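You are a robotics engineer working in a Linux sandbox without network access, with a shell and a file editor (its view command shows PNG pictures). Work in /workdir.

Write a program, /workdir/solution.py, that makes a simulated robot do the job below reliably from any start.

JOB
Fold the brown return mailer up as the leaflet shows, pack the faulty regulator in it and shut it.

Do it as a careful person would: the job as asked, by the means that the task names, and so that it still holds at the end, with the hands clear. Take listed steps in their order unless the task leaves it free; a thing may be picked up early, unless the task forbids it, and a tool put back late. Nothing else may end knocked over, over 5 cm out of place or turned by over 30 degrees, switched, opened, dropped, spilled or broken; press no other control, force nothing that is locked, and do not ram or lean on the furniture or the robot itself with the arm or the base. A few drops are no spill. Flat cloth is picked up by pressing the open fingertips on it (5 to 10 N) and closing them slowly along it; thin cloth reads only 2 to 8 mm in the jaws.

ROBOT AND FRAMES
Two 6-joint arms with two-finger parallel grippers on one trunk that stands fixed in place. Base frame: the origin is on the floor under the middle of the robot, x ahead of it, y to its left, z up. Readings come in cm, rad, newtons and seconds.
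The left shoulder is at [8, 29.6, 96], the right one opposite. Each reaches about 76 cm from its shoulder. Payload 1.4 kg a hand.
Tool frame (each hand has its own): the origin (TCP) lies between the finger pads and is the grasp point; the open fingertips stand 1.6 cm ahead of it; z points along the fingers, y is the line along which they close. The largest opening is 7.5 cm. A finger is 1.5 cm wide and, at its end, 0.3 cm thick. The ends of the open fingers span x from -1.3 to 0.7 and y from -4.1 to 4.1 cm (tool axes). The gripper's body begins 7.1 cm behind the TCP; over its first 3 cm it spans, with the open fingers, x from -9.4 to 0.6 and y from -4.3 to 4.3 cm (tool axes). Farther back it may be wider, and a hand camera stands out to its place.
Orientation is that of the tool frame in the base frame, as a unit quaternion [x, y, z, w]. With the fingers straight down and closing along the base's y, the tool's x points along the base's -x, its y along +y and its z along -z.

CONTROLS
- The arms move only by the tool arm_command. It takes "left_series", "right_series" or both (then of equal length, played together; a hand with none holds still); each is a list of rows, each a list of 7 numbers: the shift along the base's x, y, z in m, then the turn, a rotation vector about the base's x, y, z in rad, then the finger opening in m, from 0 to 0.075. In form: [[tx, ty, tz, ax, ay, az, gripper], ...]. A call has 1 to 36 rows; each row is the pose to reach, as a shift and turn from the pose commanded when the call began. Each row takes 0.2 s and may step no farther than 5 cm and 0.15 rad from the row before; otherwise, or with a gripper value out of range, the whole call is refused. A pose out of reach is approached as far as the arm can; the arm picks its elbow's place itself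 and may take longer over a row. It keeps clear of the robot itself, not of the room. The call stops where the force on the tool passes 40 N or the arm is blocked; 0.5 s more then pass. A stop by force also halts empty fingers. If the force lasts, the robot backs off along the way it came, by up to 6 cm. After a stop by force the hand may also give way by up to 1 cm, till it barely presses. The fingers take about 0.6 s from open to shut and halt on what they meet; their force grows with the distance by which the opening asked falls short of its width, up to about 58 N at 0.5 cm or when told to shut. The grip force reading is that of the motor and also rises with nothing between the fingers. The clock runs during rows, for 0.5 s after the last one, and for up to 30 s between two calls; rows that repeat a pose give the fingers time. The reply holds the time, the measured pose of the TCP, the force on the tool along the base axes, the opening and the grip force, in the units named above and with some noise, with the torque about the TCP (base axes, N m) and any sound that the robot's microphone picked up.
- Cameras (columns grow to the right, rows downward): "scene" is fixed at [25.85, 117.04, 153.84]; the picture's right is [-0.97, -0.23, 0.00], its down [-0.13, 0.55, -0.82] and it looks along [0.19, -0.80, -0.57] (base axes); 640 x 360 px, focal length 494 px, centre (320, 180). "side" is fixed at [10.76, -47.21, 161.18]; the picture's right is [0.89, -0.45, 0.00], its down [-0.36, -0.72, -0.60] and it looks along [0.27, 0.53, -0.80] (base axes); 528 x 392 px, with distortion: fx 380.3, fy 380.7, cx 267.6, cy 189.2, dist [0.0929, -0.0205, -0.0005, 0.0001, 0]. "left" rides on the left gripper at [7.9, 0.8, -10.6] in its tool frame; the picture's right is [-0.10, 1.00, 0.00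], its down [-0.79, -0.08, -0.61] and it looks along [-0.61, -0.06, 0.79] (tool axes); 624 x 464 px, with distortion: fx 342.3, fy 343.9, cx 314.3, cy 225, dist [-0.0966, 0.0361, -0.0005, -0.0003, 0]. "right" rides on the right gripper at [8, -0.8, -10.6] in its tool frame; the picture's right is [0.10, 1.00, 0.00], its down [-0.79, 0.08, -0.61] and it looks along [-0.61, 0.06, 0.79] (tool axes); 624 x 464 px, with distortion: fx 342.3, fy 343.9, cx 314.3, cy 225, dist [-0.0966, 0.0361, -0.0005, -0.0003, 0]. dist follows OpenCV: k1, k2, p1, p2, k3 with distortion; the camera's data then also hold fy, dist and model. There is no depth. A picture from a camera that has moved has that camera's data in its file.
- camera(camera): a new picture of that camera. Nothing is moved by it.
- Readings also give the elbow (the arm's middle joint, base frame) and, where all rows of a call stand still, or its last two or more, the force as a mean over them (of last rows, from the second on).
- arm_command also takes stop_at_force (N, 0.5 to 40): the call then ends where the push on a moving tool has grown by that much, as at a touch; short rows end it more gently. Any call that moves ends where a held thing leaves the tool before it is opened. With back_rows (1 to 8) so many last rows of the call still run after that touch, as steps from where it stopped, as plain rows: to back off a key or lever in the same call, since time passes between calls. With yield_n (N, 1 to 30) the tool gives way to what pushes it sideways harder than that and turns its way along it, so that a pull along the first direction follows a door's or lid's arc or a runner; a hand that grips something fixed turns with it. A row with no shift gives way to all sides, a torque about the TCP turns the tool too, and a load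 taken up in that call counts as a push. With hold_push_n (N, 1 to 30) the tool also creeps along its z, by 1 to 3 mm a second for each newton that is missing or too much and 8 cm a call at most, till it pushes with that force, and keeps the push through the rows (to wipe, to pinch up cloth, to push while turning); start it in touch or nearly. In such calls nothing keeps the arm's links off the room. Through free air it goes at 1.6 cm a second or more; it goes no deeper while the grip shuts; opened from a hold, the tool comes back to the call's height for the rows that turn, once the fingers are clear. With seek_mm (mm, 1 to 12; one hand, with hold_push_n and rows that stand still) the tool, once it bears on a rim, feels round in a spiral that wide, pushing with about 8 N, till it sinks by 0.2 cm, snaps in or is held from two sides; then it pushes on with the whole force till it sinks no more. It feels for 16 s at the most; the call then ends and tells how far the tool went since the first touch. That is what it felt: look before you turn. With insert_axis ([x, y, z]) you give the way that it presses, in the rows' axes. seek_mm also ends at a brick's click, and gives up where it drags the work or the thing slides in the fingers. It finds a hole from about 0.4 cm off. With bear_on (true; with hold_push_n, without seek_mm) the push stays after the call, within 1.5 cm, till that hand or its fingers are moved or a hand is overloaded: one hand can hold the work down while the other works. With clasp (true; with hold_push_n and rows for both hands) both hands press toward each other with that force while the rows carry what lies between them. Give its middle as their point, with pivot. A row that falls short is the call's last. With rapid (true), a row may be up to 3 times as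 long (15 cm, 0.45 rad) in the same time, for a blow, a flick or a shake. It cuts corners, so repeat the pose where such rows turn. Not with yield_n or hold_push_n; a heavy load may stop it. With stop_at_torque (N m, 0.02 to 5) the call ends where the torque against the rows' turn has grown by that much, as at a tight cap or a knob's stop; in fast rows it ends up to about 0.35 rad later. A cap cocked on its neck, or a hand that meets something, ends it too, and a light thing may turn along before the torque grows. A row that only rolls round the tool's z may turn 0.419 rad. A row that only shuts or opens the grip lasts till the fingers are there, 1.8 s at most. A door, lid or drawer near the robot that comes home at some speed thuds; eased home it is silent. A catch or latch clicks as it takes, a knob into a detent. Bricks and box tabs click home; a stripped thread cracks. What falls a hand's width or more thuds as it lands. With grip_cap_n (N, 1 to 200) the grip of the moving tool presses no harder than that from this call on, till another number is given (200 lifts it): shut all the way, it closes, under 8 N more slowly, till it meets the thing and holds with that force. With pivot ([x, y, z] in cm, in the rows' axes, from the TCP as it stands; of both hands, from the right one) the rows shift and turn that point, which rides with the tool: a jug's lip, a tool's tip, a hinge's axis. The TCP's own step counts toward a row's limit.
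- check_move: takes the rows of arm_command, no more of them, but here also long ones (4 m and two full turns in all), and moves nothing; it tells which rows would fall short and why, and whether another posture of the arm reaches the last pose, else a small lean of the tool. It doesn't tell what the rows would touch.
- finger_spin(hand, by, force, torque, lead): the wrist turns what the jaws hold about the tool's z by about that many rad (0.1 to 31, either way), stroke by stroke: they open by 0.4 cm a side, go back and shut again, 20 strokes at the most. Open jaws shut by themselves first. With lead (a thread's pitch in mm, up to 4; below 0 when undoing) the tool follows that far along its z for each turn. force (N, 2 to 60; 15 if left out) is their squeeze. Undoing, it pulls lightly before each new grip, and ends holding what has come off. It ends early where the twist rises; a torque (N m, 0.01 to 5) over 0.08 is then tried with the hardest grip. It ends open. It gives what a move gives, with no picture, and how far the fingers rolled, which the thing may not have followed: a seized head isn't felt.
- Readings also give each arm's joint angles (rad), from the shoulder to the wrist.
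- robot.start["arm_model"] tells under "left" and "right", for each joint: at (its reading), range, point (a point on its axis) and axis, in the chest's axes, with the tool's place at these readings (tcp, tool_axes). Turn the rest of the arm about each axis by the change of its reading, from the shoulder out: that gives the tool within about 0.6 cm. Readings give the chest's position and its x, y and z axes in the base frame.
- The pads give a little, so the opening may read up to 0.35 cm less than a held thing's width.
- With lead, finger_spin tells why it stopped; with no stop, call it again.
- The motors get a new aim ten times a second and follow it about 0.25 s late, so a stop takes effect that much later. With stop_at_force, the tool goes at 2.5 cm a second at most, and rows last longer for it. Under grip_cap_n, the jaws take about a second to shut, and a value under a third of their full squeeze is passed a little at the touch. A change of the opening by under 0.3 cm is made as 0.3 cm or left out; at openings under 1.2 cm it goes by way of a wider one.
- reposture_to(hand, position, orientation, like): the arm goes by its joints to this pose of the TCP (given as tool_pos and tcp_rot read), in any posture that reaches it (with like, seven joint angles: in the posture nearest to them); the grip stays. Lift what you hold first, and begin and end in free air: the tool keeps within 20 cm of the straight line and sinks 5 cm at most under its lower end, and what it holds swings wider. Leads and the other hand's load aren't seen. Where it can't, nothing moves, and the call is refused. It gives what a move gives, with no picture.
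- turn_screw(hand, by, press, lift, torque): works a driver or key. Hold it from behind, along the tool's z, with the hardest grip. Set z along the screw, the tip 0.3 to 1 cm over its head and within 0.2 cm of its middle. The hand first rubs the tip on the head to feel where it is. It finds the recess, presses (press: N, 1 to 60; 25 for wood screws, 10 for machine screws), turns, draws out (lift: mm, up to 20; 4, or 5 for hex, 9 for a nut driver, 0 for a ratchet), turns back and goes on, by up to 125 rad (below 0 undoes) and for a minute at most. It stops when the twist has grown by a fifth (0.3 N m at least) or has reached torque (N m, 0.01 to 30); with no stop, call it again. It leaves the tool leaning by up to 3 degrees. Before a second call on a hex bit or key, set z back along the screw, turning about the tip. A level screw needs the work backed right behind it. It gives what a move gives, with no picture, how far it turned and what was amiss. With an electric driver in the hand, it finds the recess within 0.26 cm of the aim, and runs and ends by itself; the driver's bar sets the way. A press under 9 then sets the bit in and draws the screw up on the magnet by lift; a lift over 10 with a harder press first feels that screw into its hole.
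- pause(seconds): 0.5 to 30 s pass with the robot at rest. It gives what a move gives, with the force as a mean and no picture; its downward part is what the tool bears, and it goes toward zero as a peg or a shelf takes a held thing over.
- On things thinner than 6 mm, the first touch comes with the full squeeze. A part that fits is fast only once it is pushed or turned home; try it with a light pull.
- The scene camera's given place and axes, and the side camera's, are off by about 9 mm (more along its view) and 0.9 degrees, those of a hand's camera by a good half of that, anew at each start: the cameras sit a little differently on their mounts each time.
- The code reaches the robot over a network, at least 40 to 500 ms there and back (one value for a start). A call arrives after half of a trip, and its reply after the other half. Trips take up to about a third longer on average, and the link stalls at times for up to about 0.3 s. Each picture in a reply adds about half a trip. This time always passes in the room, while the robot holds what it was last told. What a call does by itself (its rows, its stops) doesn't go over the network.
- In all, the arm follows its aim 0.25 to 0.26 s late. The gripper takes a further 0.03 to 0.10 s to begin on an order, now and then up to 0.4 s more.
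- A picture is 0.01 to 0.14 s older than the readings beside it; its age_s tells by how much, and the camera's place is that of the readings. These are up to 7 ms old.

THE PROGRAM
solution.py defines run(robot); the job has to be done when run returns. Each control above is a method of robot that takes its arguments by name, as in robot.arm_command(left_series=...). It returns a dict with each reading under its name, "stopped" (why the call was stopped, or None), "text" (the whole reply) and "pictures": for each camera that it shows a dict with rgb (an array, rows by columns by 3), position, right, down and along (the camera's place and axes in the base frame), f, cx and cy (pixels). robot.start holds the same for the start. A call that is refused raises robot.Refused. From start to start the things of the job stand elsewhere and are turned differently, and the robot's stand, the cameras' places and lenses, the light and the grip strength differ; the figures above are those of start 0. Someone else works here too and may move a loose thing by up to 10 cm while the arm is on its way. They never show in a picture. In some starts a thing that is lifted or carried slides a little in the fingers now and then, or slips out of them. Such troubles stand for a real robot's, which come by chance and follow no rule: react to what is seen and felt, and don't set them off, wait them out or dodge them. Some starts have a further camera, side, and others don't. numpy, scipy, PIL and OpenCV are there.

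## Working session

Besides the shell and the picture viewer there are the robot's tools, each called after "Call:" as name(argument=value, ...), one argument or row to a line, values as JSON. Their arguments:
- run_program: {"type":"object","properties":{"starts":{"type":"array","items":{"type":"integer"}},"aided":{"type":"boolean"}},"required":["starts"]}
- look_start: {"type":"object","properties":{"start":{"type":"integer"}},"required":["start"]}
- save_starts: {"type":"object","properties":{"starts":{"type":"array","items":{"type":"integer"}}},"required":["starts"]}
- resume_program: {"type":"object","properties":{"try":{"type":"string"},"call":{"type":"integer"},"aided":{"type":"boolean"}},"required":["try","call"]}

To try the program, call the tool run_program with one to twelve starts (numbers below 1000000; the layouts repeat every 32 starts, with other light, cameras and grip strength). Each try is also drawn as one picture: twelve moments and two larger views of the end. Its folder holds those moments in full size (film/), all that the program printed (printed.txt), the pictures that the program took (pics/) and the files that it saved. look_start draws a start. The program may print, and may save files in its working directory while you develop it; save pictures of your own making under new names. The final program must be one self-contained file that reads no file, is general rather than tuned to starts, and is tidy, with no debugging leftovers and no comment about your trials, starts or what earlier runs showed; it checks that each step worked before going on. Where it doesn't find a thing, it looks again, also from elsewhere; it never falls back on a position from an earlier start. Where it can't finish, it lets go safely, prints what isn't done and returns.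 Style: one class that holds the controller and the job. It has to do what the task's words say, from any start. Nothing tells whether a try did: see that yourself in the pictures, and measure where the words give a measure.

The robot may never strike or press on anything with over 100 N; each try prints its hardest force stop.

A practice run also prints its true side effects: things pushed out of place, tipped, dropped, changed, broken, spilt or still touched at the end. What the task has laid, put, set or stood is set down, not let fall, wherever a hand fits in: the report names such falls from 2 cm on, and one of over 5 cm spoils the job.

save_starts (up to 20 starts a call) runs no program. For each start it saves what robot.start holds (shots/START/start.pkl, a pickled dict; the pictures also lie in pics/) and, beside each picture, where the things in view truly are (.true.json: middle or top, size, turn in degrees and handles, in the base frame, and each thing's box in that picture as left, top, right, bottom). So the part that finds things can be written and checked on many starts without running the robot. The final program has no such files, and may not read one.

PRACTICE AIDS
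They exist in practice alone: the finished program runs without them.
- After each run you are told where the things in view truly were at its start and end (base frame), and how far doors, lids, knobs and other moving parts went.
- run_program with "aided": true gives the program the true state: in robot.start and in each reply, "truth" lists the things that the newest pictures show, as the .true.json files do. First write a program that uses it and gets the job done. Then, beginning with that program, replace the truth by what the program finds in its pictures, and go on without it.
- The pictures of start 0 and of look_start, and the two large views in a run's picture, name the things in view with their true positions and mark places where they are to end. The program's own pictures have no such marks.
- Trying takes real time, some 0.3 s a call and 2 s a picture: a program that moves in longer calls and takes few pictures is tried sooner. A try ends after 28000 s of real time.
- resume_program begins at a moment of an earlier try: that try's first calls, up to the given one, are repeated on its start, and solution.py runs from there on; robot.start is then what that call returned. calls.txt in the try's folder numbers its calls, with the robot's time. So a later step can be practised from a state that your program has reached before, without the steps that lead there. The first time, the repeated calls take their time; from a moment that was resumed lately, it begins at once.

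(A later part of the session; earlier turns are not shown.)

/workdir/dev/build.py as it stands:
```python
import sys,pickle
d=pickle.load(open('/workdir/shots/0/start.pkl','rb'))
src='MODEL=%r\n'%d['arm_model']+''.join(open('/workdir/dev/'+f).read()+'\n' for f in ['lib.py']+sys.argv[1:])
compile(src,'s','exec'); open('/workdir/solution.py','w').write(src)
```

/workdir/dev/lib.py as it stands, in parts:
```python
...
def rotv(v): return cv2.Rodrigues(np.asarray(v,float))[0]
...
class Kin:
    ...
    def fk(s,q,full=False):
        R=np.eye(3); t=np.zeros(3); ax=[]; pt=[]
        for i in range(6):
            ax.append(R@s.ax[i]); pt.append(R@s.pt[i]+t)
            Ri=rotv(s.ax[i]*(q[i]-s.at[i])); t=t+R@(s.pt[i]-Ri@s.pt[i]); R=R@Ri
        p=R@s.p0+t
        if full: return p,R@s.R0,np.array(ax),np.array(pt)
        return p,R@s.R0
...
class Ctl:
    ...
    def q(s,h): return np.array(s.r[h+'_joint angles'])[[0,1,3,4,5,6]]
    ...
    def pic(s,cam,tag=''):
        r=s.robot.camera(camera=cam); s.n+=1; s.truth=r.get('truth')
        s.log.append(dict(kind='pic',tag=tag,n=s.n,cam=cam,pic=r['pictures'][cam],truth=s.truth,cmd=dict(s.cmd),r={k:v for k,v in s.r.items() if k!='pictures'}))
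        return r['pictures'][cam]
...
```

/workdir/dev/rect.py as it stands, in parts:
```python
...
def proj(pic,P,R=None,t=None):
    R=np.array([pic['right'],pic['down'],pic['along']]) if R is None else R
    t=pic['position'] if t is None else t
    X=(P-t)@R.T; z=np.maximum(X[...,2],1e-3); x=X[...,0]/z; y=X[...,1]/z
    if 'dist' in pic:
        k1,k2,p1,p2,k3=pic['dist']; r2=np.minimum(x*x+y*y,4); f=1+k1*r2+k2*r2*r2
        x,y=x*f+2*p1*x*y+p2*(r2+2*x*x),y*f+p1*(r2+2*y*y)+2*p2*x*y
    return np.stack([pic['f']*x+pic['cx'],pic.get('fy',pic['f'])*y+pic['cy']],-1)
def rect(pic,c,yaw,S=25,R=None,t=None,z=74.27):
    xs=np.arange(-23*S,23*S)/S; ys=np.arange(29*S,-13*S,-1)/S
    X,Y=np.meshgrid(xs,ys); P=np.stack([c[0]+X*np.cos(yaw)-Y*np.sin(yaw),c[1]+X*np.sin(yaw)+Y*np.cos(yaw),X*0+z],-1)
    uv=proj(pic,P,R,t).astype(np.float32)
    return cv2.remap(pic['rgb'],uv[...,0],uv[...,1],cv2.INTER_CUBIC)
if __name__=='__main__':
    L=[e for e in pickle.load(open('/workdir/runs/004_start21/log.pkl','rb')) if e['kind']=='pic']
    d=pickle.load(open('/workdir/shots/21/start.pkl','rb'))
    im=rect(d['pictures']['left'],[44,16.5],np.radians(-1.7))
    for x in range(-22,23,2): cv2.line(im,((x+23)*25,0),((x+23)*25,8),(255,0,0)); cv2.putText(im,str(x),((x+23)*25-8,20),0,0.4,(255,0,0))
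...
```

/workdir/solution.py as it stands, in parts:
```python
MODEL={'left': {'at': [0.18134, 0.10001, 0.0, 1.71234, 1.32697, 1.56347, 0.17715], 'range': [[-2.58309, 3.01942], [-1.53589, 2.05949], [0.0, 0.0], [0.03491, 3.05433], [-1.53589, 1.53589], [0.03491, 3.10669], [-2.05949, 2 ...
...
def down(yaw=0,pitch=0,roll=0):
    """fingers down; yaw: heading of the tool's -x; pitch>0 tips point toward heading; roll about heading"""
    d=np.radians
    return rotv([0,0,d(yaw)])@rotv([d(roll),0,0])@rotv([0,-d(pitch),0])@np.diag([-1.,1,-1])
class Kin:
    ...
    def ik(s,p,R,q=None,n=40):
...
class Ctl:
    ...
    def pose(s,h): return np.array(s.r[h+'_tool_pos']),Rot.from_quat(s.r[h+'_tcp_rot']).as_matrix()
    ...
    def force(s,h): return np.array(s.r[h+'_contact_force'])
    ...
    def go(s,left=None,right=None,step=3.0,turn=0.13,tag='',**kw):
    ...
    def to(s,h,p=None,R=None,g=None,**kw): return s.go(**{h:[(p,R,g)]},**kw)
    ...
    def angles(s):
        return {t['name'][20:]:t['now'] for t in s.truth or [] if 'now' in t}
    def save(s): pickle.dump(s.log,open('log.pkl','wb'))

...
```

View /workdir/dev/m.png

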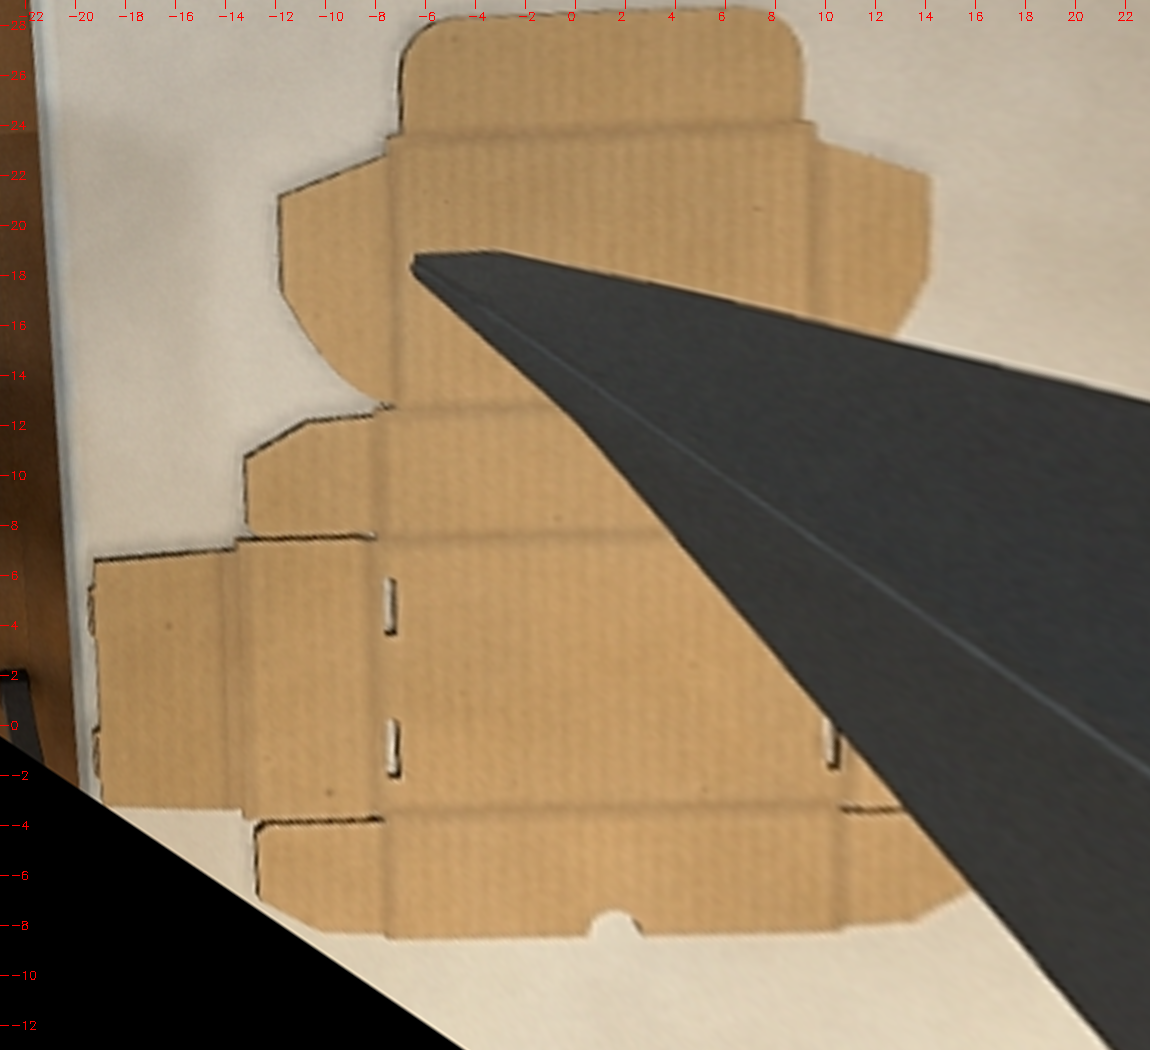

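```bash
cd /workdir; cat > dev/flatfit.py <<'E'
import sys,pickle,numpy as np,cv2
sys.path.insert(0,'/workdir/dev')
from lib import *
from rect import proj,rect
HALF=[(0,-9.85),(0.78,-10.17),(1.1,-10.95),(9.0,-10.95),(9.0,-10.7),(11.7,-10.7),(14.1,-9.3),(14.1,-6.2),(13.8,-5.9),(13.8,-5.7),(14.63,-5.7),(14.63,-5.35),(20.5,-5.25),(20.5,5.25),(14.63,5.35),(14.63,5.7),(13.8,5.7),(13.8,5.9),(14.1,6.2),(14.1,9.3),(11.7,10.7),(9,10.7),(9,10.95),(8.5,11.1),(10,12.1),(11.5,13.7),(12.6,15.6),(12.6,19.7),(8.3,21.3),(8.3,21.9),(7.9,21.9),(7.9,24.7),(7.4,26.1),(6,26.6),(0,26.6)]
def outline(half=HALF):
    h=np.array(half,float); return np.vstack([h,(h*[-1,1])[::-1][1:-1]])
def samples(step=0.4):
    o=outline(); P=[];N=[]
    polys=[o]+[np.array([(sx*8.62+a,sy*2.83+b) for a,b in [(-.22,-1.12),(-.22,1.12),(.22,1.12),(.22,-1.12)]]) for sx in(-1,1) for sy in(-1,1)]
    for o in polys[:1]:
      for a,b in zip(o,np.roll(o,-1,0)):
        L=np.linalg.norm(b-a)
        if L<0.9: continue
        d=(b-a)/L; n=int(L/step)
        for t in (np.arange(n)+.5)/n: P.append(a+t*(b-a)); N.append([d[1],-d[0]])
    return np.array(P),np.array(N)
def fit(pic,c,yaw,ranges=(40,30,20,12,8,5,4,4)):
    img=pic['rgb'].astype(np.float32)+5
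    chroma=cv2.GaussianBlur(np.log(img[...,0]/img[...,2]),(0,0),0.8); lum=cv2.GaussianBlur(np.log(img.mean(2)),(0,0),0.8)
    P,N=samples(); Rb=rotv([0,0,yaw]); P=np.c_[P,0*P[:,0]]@Rb.T+[c[0],c[1],74.27]; N=np.c_[N,0*N[:,0]]@Rb.T
    R=np.array([pic['right'],pic['down'],pic['along']]); R=Rot.from_matrix(R).as_matrix(); t=pic['position'].copy(); x=np.zeros(6)
    def cam(x): return R@rotv(x[3:]).T,t+x[:3]
    for rg in ranges:
        uv=proj(pic,P,*cam(x)); tn=proj(pic,P+0.1*np.cross([0,0,1],N),*cam(x))-uv; n=np.c_[tn[:,1],-tn[:,0]]; n/=np.linalg.norm(n,axis=1)[:,None]
        n*=np.sign(((proj(pic,P+0.1*N,*cam(x))-uv)*n).sum(1))[:,None]
        s=np.arange(-rg-3,rg+3.1,0.5); q=(uv[:,None]+s[None,:,None]*n[:,None]).astype(np.float32)
        C=cv2.remap(chroma,q[...,0],q[...,1],1,borderValue=np.nan); Lm=cv2.remap(lum,q[...,0],q[...,1],1,borderValue=np.nan)
        k=3; g=(C[:,:-2*k]-C[:,2*k:])+0.7*np.maximum(Lm[:,:-2*k]-Lm[:,2*k:],0)*(rg<10)
        ok=np.ones_like(g); Lo=np.roll(Lm,-4,1)[:,2*k:]; ok=(C[:,:-2*k]>0.45)&(Lo>4.5)
        g=np.nan_to_num(g*ok); i=g.argmax(1); good=g.max(1)>0.15
        ii=np.clip(i,1,g.shape[1]-2); a,b,cc=[g[np.arange(len(g)),ii+j] for j in(-1,0,1)]
        d=s[k:-k][i]+0.5*np.clip(0.5*(a-cc)/(a-2*b+cc-1e-9),-1,1)
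        tgt=uv+d[:,None]*n
        for it in range(5):
            r=((proj(pic,P,*cam(x))-tgt)*n).sum(1)
            J=np.array([(((proj(pic,P,*cam(x+e*1e-4))-tgt)*n).sum(1)-r)/1e-4 for e in np.eye(6)]).T
            w=good/(1+(r/(rg/4))**2)/(rg/4)**2; Pr=np.diag([1/.7**2]*3+[1/.05**2]*3)*3
            x-=np.linalg.solve(J.T@(J*w[:,None])+Pr,J.T@(w*r)+Pr@x)
    return cam(x),x,good.sum(),np.median(np.abs(r[good]))
if __name__=='__main__':
    L=[e for e in pickle.load(open('/workdir/runs/004_start21/log.pkl','rb')) if e['kind']=='pic'][:18]
    d=pickle.load(open('/workdir/shots/21/start.pkl','rb')); L.insert(0,dict(pic=d['pictures']['left'],r=d,n=0))
    c=[44,16.5]; yaw=np.radians(-1.55); ims=[];ws=[]
    for e in L:
        (R,t),x,n,res=fit(e['pic'],c,yaw); p=np.array(e['r']['left_tool_pos'])
        dp=rotv(x[3:])@(p-e['pic']['position'])+t-p
        print(e['n'],'cam',x[:3],'rot',np.degrees(x[3:]),'tcp',dp,n,'%.2f'%res,np.array(e['r']['left_joint angles'])[[0,1,3,4,5,6]])
        im=rect(e['pic'],c,yaw,40,R,t).astype(np.float32); m=im.mean(2)>85
        if res<0.8: ims.append(np.where(cv2.erode(m.astype(np.uint8),np.ones((1,1)))[...,None]|(cv2.blur(m.astype(np.float32),(25,25))>0.6)[...,None],im,np.nan).astype(np.float16))
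    A=np.array(ims); im=np.nan_to_num(np.vstack([np.nanmedian(A[:,i:i+100].astype(np.float32),0) for i in range(0,A.shape[1],100)])).astype(np.uint8)
    o=outline(); cv2.polylines(im,[np.round(np.c_[(o[:,0]+23)*40,(29-o[:,1])*40]*16).astype(np.int32)],True,(0,0,255),1,cv2.LINE_AA,4)
    for x in range(-22,23,1): cv2.line(im,((x+23)*40,0),((x+23)*40,8),(255,0,0)); cv2.putText(im,str(x),((x+23)*40-8,20),0,0.4,(255,0,0))
    for y in range(-12,29,1): cv2.line(im,(0,(29-y)*40),(8,(29-y)*40),(255,0,0)); cv2.putText(im,str(y),(10,(29-y)*40+4),0,0.4,(255,0,0))
    cv2.imwrite('/workdir/dev/m.png',im[...,::-1])
E
python3 -W ignore dev/flatfit.py
```

```text
0 cam [ 0.29 -0.02 -0.23] rot [-1.66  1.09 -1.86] tcp [ 0.06 -0.58 -0.35] 259 0.27 [-0.69  0.06  1.72  1.35  1.58 -0.68]
2 cam [ 0.07  0.64 -0.22] rot [ 1.67  1.86 -2.18] tcp [-0.26  0.55 -0.55] 228 0.35 [0.42 0.23 1.66 1.09 1.64 0.41]
4 cam [ 0.24  0.79 -0.08] rot [ 1.9   2.31 -2.66] tcp [-0.1   0.53 -0.55] 163 0.52 [0.36 0.38 1.61 0.83 1.69 0.35]
6 cam [ 0.49  1.01 -0.15] rot [ 0.7   2.52 -2.77] tcp [ 0.12  0.57 -0.64] 163 0.44 [0.05 0.35 1.64 0.8  1.59 0.05]
8 cam [ 0.04  0.95 -0.45] rot [ 2.55  1.47 -2.43] tcp [-0.19  0.81 -0.78] 141 0.31 [0.57 0.47 1.55 0.81 1.75 0.54]
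10 cam [ 0.08  1.1  -0.26] rot [ 2.07  2.04 -2.42] tcp [-0.15  0.78 -0.72] 132 0.54 [0.33 0.56 1.54 0.54 1.74 0.29]
12 cam [ 0.14  0.97 -0.38] rot [ 1.29  1.97 -2.41] tcp [-0.09  0.59 -0.82] 112 0.59 [0.09 0.55 1.55 0.52 1.62 0.08]
14 cam [0.64 0.82 0.01] rot [ 0.78  2.22 -2.41] tcp [ 0.19  0.64 -0.3 ] 133 0.32 [0.24 0.65 1.52 0.96 1.57 0.24]
16 cam [-0.28  0.58 -0.26] rot [ 0.45  1.86 -2.71] tcp [-0.42  0.36 -0.44] 190 0.47 [0.18 0.6  1.61 0.93 1.57 0.87]
18 cam [ 0.65  0.46 -0.18] rot [ 1.11  1.71 -1.76] tcp [ 0.15  0.51 -0.45] 131 0.41 [ 0.32  0.65  1.52  0.97  1.57 -0.38]
20 cam [ 1.    0.4  -0.43] rot [ 0.82  1.89 -2.03] tcp [ 0.37  0.54 -0.55] 140 0.53 [ 0.38  0.58  1.65  0.92  1.57 -1.02]
22 cam [-0.37 -0.01 -0.3 ] rot [-0.38  1.96 -2.58] tcp [-0.39 -0.18 -0.43] 131 0.30 [-0.12  0.49  1.79  0.87  1.57  1.27]
24 cam [ 0.33  0.65 -0.21] rot [-0.21  1.45 -2.54] tcp [ 0.02  0.27 -0.4 ] 100 0.29 [-0.09  0.85  1.17  1.12  1.57 -0.07]
26 cam [ 0.19  0.39 -0.53] rot [ 2.27  0.55 -1.7 ] tcp [-0.06  0.52 -0.82] 85 0.25 [ 0.48  0.92  1.12  0.93  1.56 -0.04]
28 cam [ 0.6   0.7  -0.07] rot [ 1.4   2.2  -2.58] tcp [ 0.14  0.62 -0.38] 127 0.57 [0.41 0.48 1.9  0.77 1.57 0.4 ]
30 cam [ 0.3   0.95 -0.27] rot [ 2.51  2.35 -2.36] tcp [ 0.12  0.57 -0.84] 161 0.38 [ 0.34  0.18  2.34 -0.04  1.78  0.27]
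32 cam [0.57 0.9  0.23] rot [ 2.19  3.09 -1.48] tcp [ 0.27  0.88 -0.25] 137 0.30 [0.49 0.56 1.75 0.73 2.18 0.36]
34 cam [ 0.2   0.31 -0.49] rot [ 1.33  0.95 -1.85] tcp [-0.04  0.1  -0.77] 122 0.28 [0.04 0.36 2.09 0.27 1.11 0.24]
36 cam [ 0.59  0.7  -0.  ] rot [ 0.69  2.19 -2.39] tcp [ 0.14  0.51 -0.31] 131 0.38 [0.24 0.65 1.52 0.97 1.57 0.24]
```

View /workdir/dev/m.png

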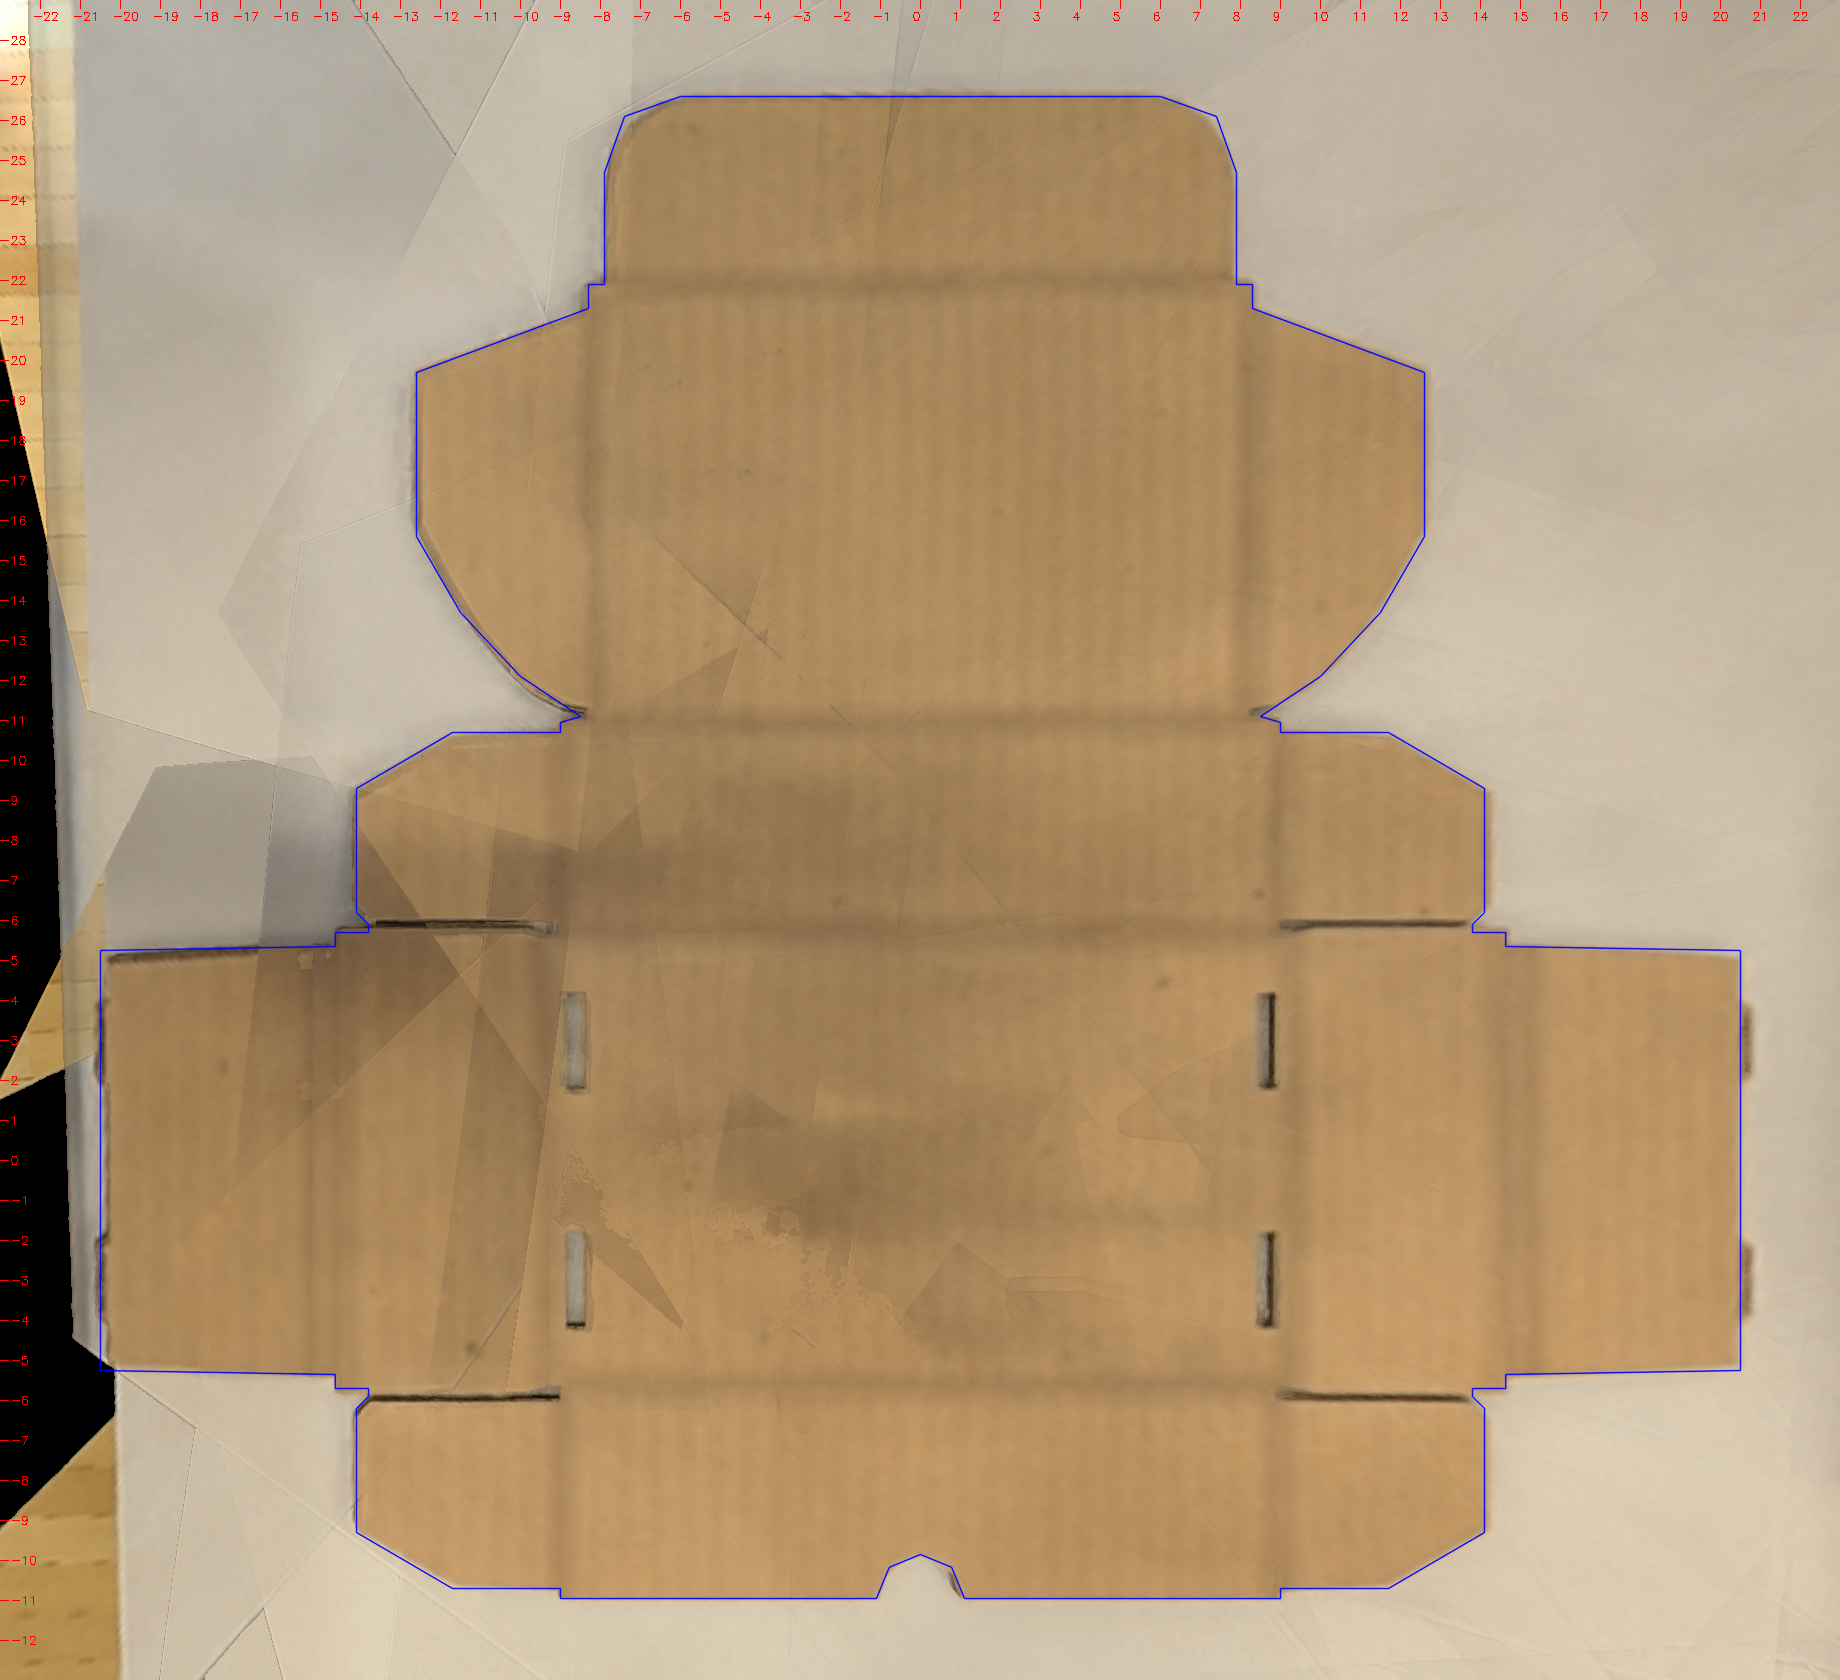

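```bash
cd /workdir; cat > dev/kinfit.py <<'E'
import sys,pickle,numpy as np,cv2
sys.path.insert(0,'/workdir/dev')
from lib import *
from flatfit import *
from scipy.optimize import least_squares
L=[e for e in pickle.load(open('/workdir/runs/004_start21/log.pkl','rb')) if e['kind']=='pic'][:18]
d=pickle.load(open('/workdir/shots/21/start.pkl','rb')); L.insert(0,dict(pic=d['pictures']['left'],r=d,n=0))
c=[44,16.5]; yaw=np.radians(-1.55); K=Kin(d['arm_model']['left'],np.array([0,0,96.]))
D=[]
for e in L:
    (R,t),x,n,res=fit(e['pic'],c,yaw); q=np.array(e['r']['left_joint angles'])[[0,1,3,4,5,6]]
    p=np.array(e['r']['left_tool_pos']); Rt=Rot.from_quat(e['r']['left_tcp_rot']).as_matrix()
    pf,Rf,ax,pt=K.fk(q,True)
    D.append((q,x,e['pic']['position'],p,Rt,ax,pt))
print('fk vs read',np.abs([K.fk(a[0])[0]-a[3] for a in D]).max(0))
print('cam in tool',np.round([a[4].T@(a[2]-a[3]) for a in D[:3]],2))
def grav(ax,pt,p,Rt):
    # rough link masses
    ms=[(1.4,(pt[1]+pt[2])/2,1),(1.0,(pt[2]+pt[3])/2,2),(0.45,pt[3],3),(0.4,pt[4],4),(0.8,p+Rt@[-4.4,0,-10],5)]
    return np.array([sum(np.cross((c-pt[i])/100,[0,0,-9.81*m])@ax[i] for m,c,k in ms if k>=i) for i in range(6)])
def res(v,mode):
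    out=[]
    for q,x,cp,p,Rt,ax,pt in D:
        dq=v[:6].copy(); g=grav(ax,pt,p,Rt)
        if mode>=1: dq[1:5]+=v[12:16]*g[1:5]
        if mode>=2: dq[1:5]+=v[16:20]*np.tanh(g[1:5]/0.1)
        dr=dq@ax+Rt@v[9:12]; dp=dq@np.cross(ax,cp-pt)+Rt@v[6:9]
        er=dr-x[3:]; ep=dp-x[:3]+np.cross(er,np.r_[p[:2],74.3]-cp)
        out+=[*(ep/0.1),*(er/0.004)]
    return np.r_[out,v[:6]/0.03,v[6:9]/0.4,v[9:12]/0.008,v[12:]/0.02]
for mode in range(3):
    s=least_squares(res,np.zeros(20),args=(mode,)); r=s.fun[:6*len(D)].reshape(-1,6)
    print(mode,'off',np.degrees(s.x[:6]),'cam',s.x[6:9],np.degrees(s.x[9:12]),'comp',np.degrees(s.x[12:16]),np.degrees(s.x[16:]),'rms',r[:,:3].std(0)*.1,np.degrees(r[:,3:].std(0)*.004))
    if mode==1: print(np.c_[r[:,:3]*.1,np.degrees(r[:,3:]*.004),[grav(a[5],a[6],a[3],a[4]) for a in D]])
E
python3 -W ignore dev/kinfit.py
```

```text
fk vs read [0.05 0.06 0.06]
cam in tool [[  7.96   0.79 -10.63]
 [  7.91   0.75 -10.59]
 [  7.9    0.79 -10.63]]
0 off [-0.38  1.3  -1.59  2.44 -0.34 -2.63] cam [-0.11  0.06  0.4 ] [-0.35 -0.11  0.19] comp [0. 0. 0. 0.] [0. 0. 0. 0.] rms [0.22 0.28 0.11] [0.32 0.36 0.39]
1 off [-0.36  2.37 -2.6   2.49 -0.33 -2.61] cam [-0.07  0.07  0.46] [-0.31 -0.2   0.18] comp [-0.1   0.13  0.47 -0.67] [0. 0. 0. 0.] rms [0.15 0.27 0.1 ] [0.36 0.31 0.39]
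[[-0.4   0.85  0.04  0.13  0.46 -0.57  0.    6.03  5.48  0.16 -0.   -0.  ]
 [ 0.09 -0.06  0.08 -0.17  0.28 -0.2   0.    7.69  5.68  0.37 -0.03 -0.  ]
 [ 0.09  0.07 -0.1  -0.04 -0.14  0.41  0.    9.01  5.84  0.59 -0.06 -0.  ]
 [-0.19  0.05 -0.    0.37 -0.22  0.51  0.    8.85  5.85  0.62 -0.01  0.  ]
 [ 0.09 -0.2   0.13 -0.25  0.43  0.2   0.    9.68  5.77  0.56 -0.09 -0.  ]
 [ 0.12 -0.09 -0.06  0.13  0.12  0.39  0.   10.49  5.89  0.79 -0.08  0.  ]
 [-0.06  0.06  0.01  0.32  0.27  0.35  0.   10.48  5.92  0.83 -0.02  0.  ]
 [-0.24 -0.17 -0.12 -0.29 -0.38 -0.01  0.   10.38  5.14  0.16 -0.    0.  ]
 [ 0.07  0.11 -0.02 -0.05  0.26  0.28  0.    9.93  5.05  0.15 -0.   -0.  ]
 [-0.08 -0.22  0.01 -0.71 -0.06 -0.66  0.   10.38  5.11  0.15 -0.   -0.  ]
 [-0.19 -0.44  0.05 -0.52 -0.19 -0.39  0.    9.74  5.02  0.15 -0.    0.  ]
 [-0.14  0.45 -0.07  0.05  0.38  0.16  0.    8.98  4.9   0.15 -0.   -0.  ]
 [-0.35  0.2  -0.01  0.04  0.21  0.11  0.   11.91  5.36  0.16 -0.   -0.  ]
 [-0.05 -0.09  0.3  -1.07  0.78 -0.69  0.   12.46  5.58  0.4   0.01 -0.  ]
 [-0.1  -0.23 -0.03 -0.58 -0.34  0.15  0.    8.64  4.62  0.14 -0.   -0.  ]
 [ 0.06 -0.   -0.07  0.21  0.11  0.59  0.    6.57  4.99  0.97 -0.09  0.  ]
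 [-0.11 -0.15 -0.02 -0.04 -0.1  -0.45  0.    9.6   4.96  0.29 -0.3   0.  ]
 [ 0.13  0.04  0.01 -0.41  0.12 -0.07  0.    7.98  4.96  0.69  0.21 -0.  ]
 [-0.19 -0.03 -0.11 -0.21 -0.37 -0.04  0.   10.38  5.14  0.16 -0.    0.  ]]
2 off [-0.38  1.65 -1.78  2.   -0.33 -2.62] cam [-0.07  0.07  0.46] [-0.32 -0.22  0.18] comp [-0.1   0.13  0.41 -1.44] [ 0.73 -0.79  0.57  0.21] rms [0.15 0.27 0.1 ] [0.36 0.32 0.38]
```

```bash
cd /workdir; cat > dev/tips.py <<'E'
import sys,pickle,numpy as np,cv2
sys.path.insert(0,'/workdir/dev')
from lib import *
rows=[]
for s in range(0,12):
    d=pickle.load(open(f'/workdir/shots/{s}/start.pkl','rb')); p=d['pictures']['left']
    print(s,p['f'],p['fy'],p['cx'],p['cy'],p['dist'],p['rgb'].shape, Rot.from_quat(d['left_tcp_rot']).as_matrix().T@(p['position']-d['left_tool_pos']), d['pictures']['scene']['f'])
    rows.append(p['rgb'][150:250,180:460])
im=np.vstack([np.hstack(rows[i:i+3]) for i in range(0,12,3)])
cv2.imwrite('/workdir/dev/m.png',cv2.resize(im,None,fx=2,fy=2,interpolation=cv2.INTER_CUBIC)[...,::-1])
E
python3 dev/tips.py
```

```text
0 342.3 343.9 314.3 225.0 [-0.1   0.04 -0.   -0.    0.  ] (464, 624, 3) [  7.93   0.82 -10.61] 494.5
1 342.3 343.9 314.3 225.0 [-0.1   0.04 -0.   -0.    0.  ] (464, 624, 3) [  7.91   0.8  -10.64] 438.0
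2 342.3 343.9 314.3 225.0 [-0.1   0.04 -0.   -0.    0.  ] (464, 624, 3) [  7.96   0.77 -10.61] 494.5
3 342.3 343.9 314.3 225.0 [-0.1   0.04 -0.   -0.    0.  ] (464, 624, 3) [  7.92   0.78 -10.6 ] 494.5
4 342.3 343.9 314.3 225.0 [-0.1   0.04 -0.   -0.    0.  ] (464, 624, 3) [  7.95   0.78 -10.62] 494.5
5 342.3 343.9 314.3 225.0 [-0.1   0.04 -0.   -0.    0.  ] (464, 624, 3) [  7.96   0.79 -10.6 ] 494.5
6 342.3 343.9 314.3 225.0 [-0.1   0.04 -0.   -0.    0.  ] (464, 624, 3) [  7.98   0.78 -10.59] 494.5
7 342.3 343.9 314.3 225.0 [-0.1   0.04 -0.   -0.    0.  ] (464, 624, 3) [  7.94   0.75 -10.57] 494.5
8 342.3 343.9 314.3 225.0 [-0.1   0.04 -0.   -0.    0.  ] (464, 624, 3) [  7.91   0.77 -10.62] 491.8
9 342.3 343.9 314.3 225.0 [-0.1   0.04 -0.   -0.    0.  ] (464, 624, 3) [  7.94   0.78 -10.62] 494.5
10 342.3 343.9 314.3 225.0 [-0.1   0.04 -0.   -0.    0.  ] (464, 624, 3) [  7.93   0.77 -10.62] 494.5
11 342.3 343.9 314.3 225.0 [-0.1   0.04 -0.   -0.    0.  ] (464, 624, 3) [  7.97   0.78 -10.61] 490.4
```

View /workdir/dev/m.png

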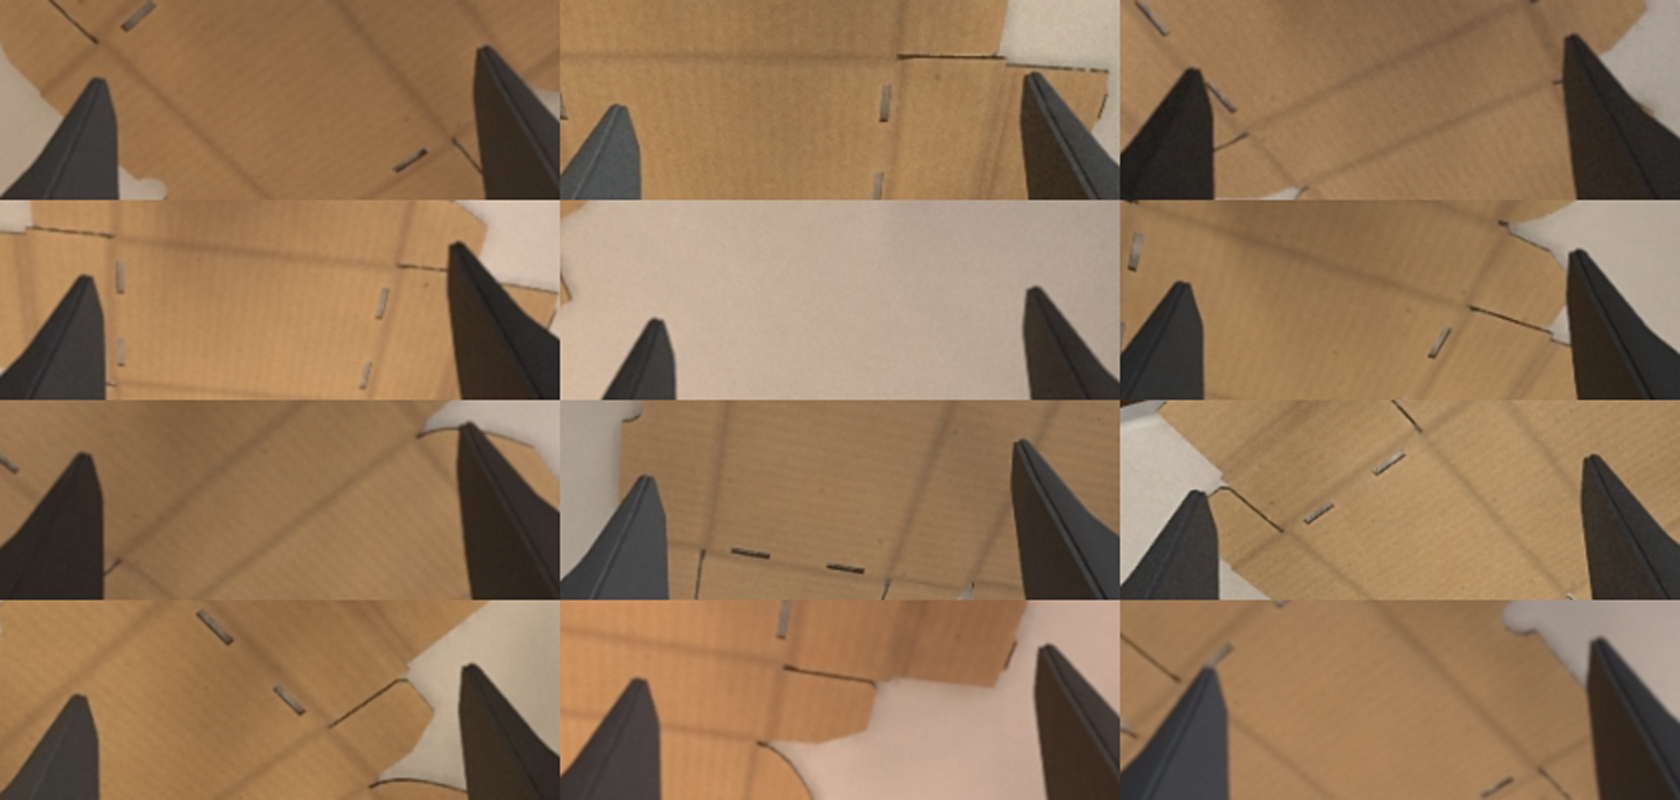

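```bash
cd /workdir; cat > dev/tips.py <<'E'
import sys,pickle,numpy as np,cv2
sys.path.insert(0,'/workdir/dev')
from lib import *
def find_tip(rgb,u0,v0,rad=36):
    u0=int(u0);v0=int(v0)
    w=rgb[v0-rad:v0+rad+10,u0-rad:u0+rad,0].astype(np.float32); S=4
    w=cv2.resize(w,None,fx=S,fy=S,interpolation=cv2.INTER_CUBIC)
    bg=np.median(w[:rad*S//2]); fg=np.percentile(w[-10*S:],15)
    if bg<fg*1.6+15: return None
    m=(w<(bg+fg)/2).astype(np.uint8); m=cv2.morphologyEx(m,cv2.MORPH_OPEN,cv2.getStructuringElement(cv2.MORPH_ELLIPSE,(15,15)))
    n,lab,st,_=cv2.connectedComponentsWithStats(m)
    if n<2: return None
    k=1+st[1:,4].argmax(); ys,xs=np.nonzero(lab==k); top=ys.min()
    if top<2: return None
    return np.array([(xs[ys<top+3*S].mean()+.5)/S-.5+u0-rad,(top)/S-.5+v0-rad])
def ray(p,uv):
    K=np.array([[p['f'],0,p['cx']],[0,p.get('fy',p['f']),p['cy']],[0,0,1]])
    return np.r_[cv2.undistortPoints(np.array([[uv]],float),K,p.get('dist',np.zeros(5)))[0,0],1]
if __name__=='__main__':
  for h,nom in (('left',((224,194),(414,178))),('right',((224,182),(414,198)))):
    out=[]
    for s in range(32):
        d=pickle.load(open(f'/workdir/shots/{s}/start.pkl','rb')); p=d['pictures'][h]
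        t=[find_tip(p['rgb'],*n) for n in nom]
        if t[0] is None or t[1] is None: continue
        Rt=Rot.from_quat(d[h+'_tcp_rot']).as_matrix(); Rc=Rt.T@np.array([p['right'],p['down'],p['along']]).T; c=Rt.T@(p['position']-d[h+'_tool_pos'])
        a,b=[Rc@ray(p,x) for x in t]
        k=np.linalg.lstsq(np.c_[-a,b],[0,7.75,0],rcond=None)[0]
        out.append(np.r_[c+a*k[0],c+b*k[1],t[0],t[1]])
    out=np.array(out); print(h,len(out),np.median(out,0),out.std(0)); print(np.round(Rc,4),c)
E
python3 dev/tips.py
```

```text
left 32 [  0.97  -3.8    1.15   0.97   3.95   1.14 218.76 193.12 410.8  176.25] [0.37 0.3  0.5  0.36 0.3  0.5  7.93 7.9  8.62 7.98]
[[-0.1  -0.79 -0.61]
 [ 1.   -0.08 -0.06]
 [-0.   -0.61  0.79]] [  7.91   0.76 -10.63]
right 9 [  0.41  -3.72   1.51   0.42   4.03   1.52 224.07 183.5  408.45 198.5 ] [0.47 0.17 0.17 0.45 0.17 0.17 4.46 9.24 3.79 7.82]
[[ 0.1  -0.79 -0.61]
 [ 1.    0.08  0.06]
 [-0.   -0.61  0.79]] [  7.96  -0.73 -10.54]
```

```bash
cd /workdir; python3 - <<'E'
import re
def body(f):
    s=open('/workdir/dev/'+f).read().split("if __name__")[0]
    return '\n'.join(l for l in s.split('\n') if not l.startswith(('import','from','sys.path')))
open('/workdir/dev/v0.py','w').write(body('rect.py')+body('flatfit.py')+body('tips.py')+'''
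TIP=np.array([0.7,3.87,1.4])
class Exp(Ctl):
    def setup(s,c=None,yaw=None):
        s.dp={h:np.zeros(3) for h in H}; s.dR={h:np.eye(3) for h in H}; s.mount={h:np.zeros(3) for h in H}
        s.c=c; s.yaw=yaw
    def B(s,x,y,z=0): return np.r_[s.c,74.0]+rotv([0,0,s.yaw])@[x,y,z]
    def tipcal(s,h,p):
        nom=((219,193),(411,177)) if h=='left' else ((224,182),(414,198))
        t=[find_tip(p['rgb'],*n) for n in nom]
        tp,Rt=s.pose(h); Rc=Rt.T@np.array([p['right'],p['down'],p['along']]).T; c=Rt.T@(p['position']-tp)
        a,b=[Rc@ray(p,x) for x in t]; k=np.linalg.lstsq(np.c_[-a,b],[0,7.75,0],rcond=None)[0]
        s.mount[h]=c+(a*k[0]+b*k[1])/2-TIP*[1,0,1]; print('mount',h,s.mount[h])
    def cal(s,h,tips=False):
        p=s.pic(h,'cal')
        if tips: s.tipcal(h,p)
        (R,t),x,n,res=fit(p,s.c,s.yaw); tp,Rt=s.pose(h)
        s.dR[h]=rotv(x[3:]); s.dp[h]=s.dR[h]@(tp+Rt@s.mount[h]-p['position'])+t-tp
        print('cal',h,s.dp[h],np.degrees(x[3:]),n,'%.2f'%res)
    def W(s,h,p,R,g=None,pt=(0,0,0)):
        return (np.array(p)-R@np.array(pt,float)-s.dp[h],s.dR[h].T@R,g)
    def true(s,h,pt=(0,0,0)):
        p,R=s.pose(h); return p+s.dp[h]+s.dR[h]@R@np.array(pt,float)
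    def inB(s,p): return rotv([0,0,-s.yaw])@(p-np.r_[s.c,74.0])
    def ang(s,cam,*names,tag=''):
        s.pic(cam,tag); a=s.angles(); m=[t for t in s.truth if t['name']=='brown return mailer']
        return {k:v for k,v in a.items() if k in names or (not names and abs(v)>1)},m and (m[0]['centre'],m[0]['yaw'],m[0]['tilt'])
''')
E
cat > dev/e2.py <<'E'
def run(robot):
    c=Exp(robot); c.setup([44,16.5],np.radians(-1.55))
    try:
        c.to('left',[42,20,84],down(-20,0)); c.cal('left',True)
        c.to('left',None,None,0)
        pt=(0,0,1.6)
        c.go(left=[c.W('left',c.B(-2,3,2),down(-20,0),0,pt)])
        for z in [1,0.6,0.3,0,-0.3,-0.6,-0.9]:
            c.go(left=[c.W('left',c.B(-2,3,z),down(-20,0),0,pt)]); print(z,c.inB(c.true('left',pt)),c.force('left'))
        R=down(0,0,65); pt=(0,-3.9,1.6)
        c.go(right=[([40,-18,92],down(20,0,20)),c.W('right',c.B(0,-13,6),R,7.5,pt)]); c.cal('right',True)
        c.go(right=[c.W('right',c.B(3,-12.5,2),R,7.5,pt)]); c.cal('right')
        for z in [1,0.6,0.3,0,-0.3,-0.6]:
            c.go(right=[c.W('right',c.B(3,-12.5,z),R,7.5,pt)]); print(z,c.inB(c.true('right',pt)),c.force('right'))
        for y in [-11.5,-11,-10.5,-10,-9.5,-9]:
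            c.go(right=[c.W('right',c.B(3,y,-0.3),R,7.5,pt)]); print(y,c.inB(c.true('right',pt)),c.force('right'),c.ang('right'))
        for z in [0.5,1,1.5,2]:
            c.go(right=[c.W('right',c.B(3,-9,z),R,7.5,pt)]); print(z,c.inB(c.true('right',pt)),c.force('right'),c.ang('right'))
        c.pic('scene');c.pic('side')
    finally: c.save()
E
python3 dev/build.py v0.py e2.py; python3 - <<'E'
import sys; sys.path.insert(0,'/workdir'); 
from solution import *
K={h:Kin(MODEL[h],np.array([0,0,96.])) for h in H}
print(down(0,0,65))
print(K['right'].ik(np.array([47,3,78.]),down(0,0,65)))
E
```

```text
[[-1.    0.    0.  ]
 [ 0.    0.42  0.91]
 [ 0.    0.91 -0.42]]
(array([ 0.38,  1.11,  1.44, -0.08,  0.57,  0.75]), np.float64(8.205096918421701e-05), np.float64(0.53318218402664))
```

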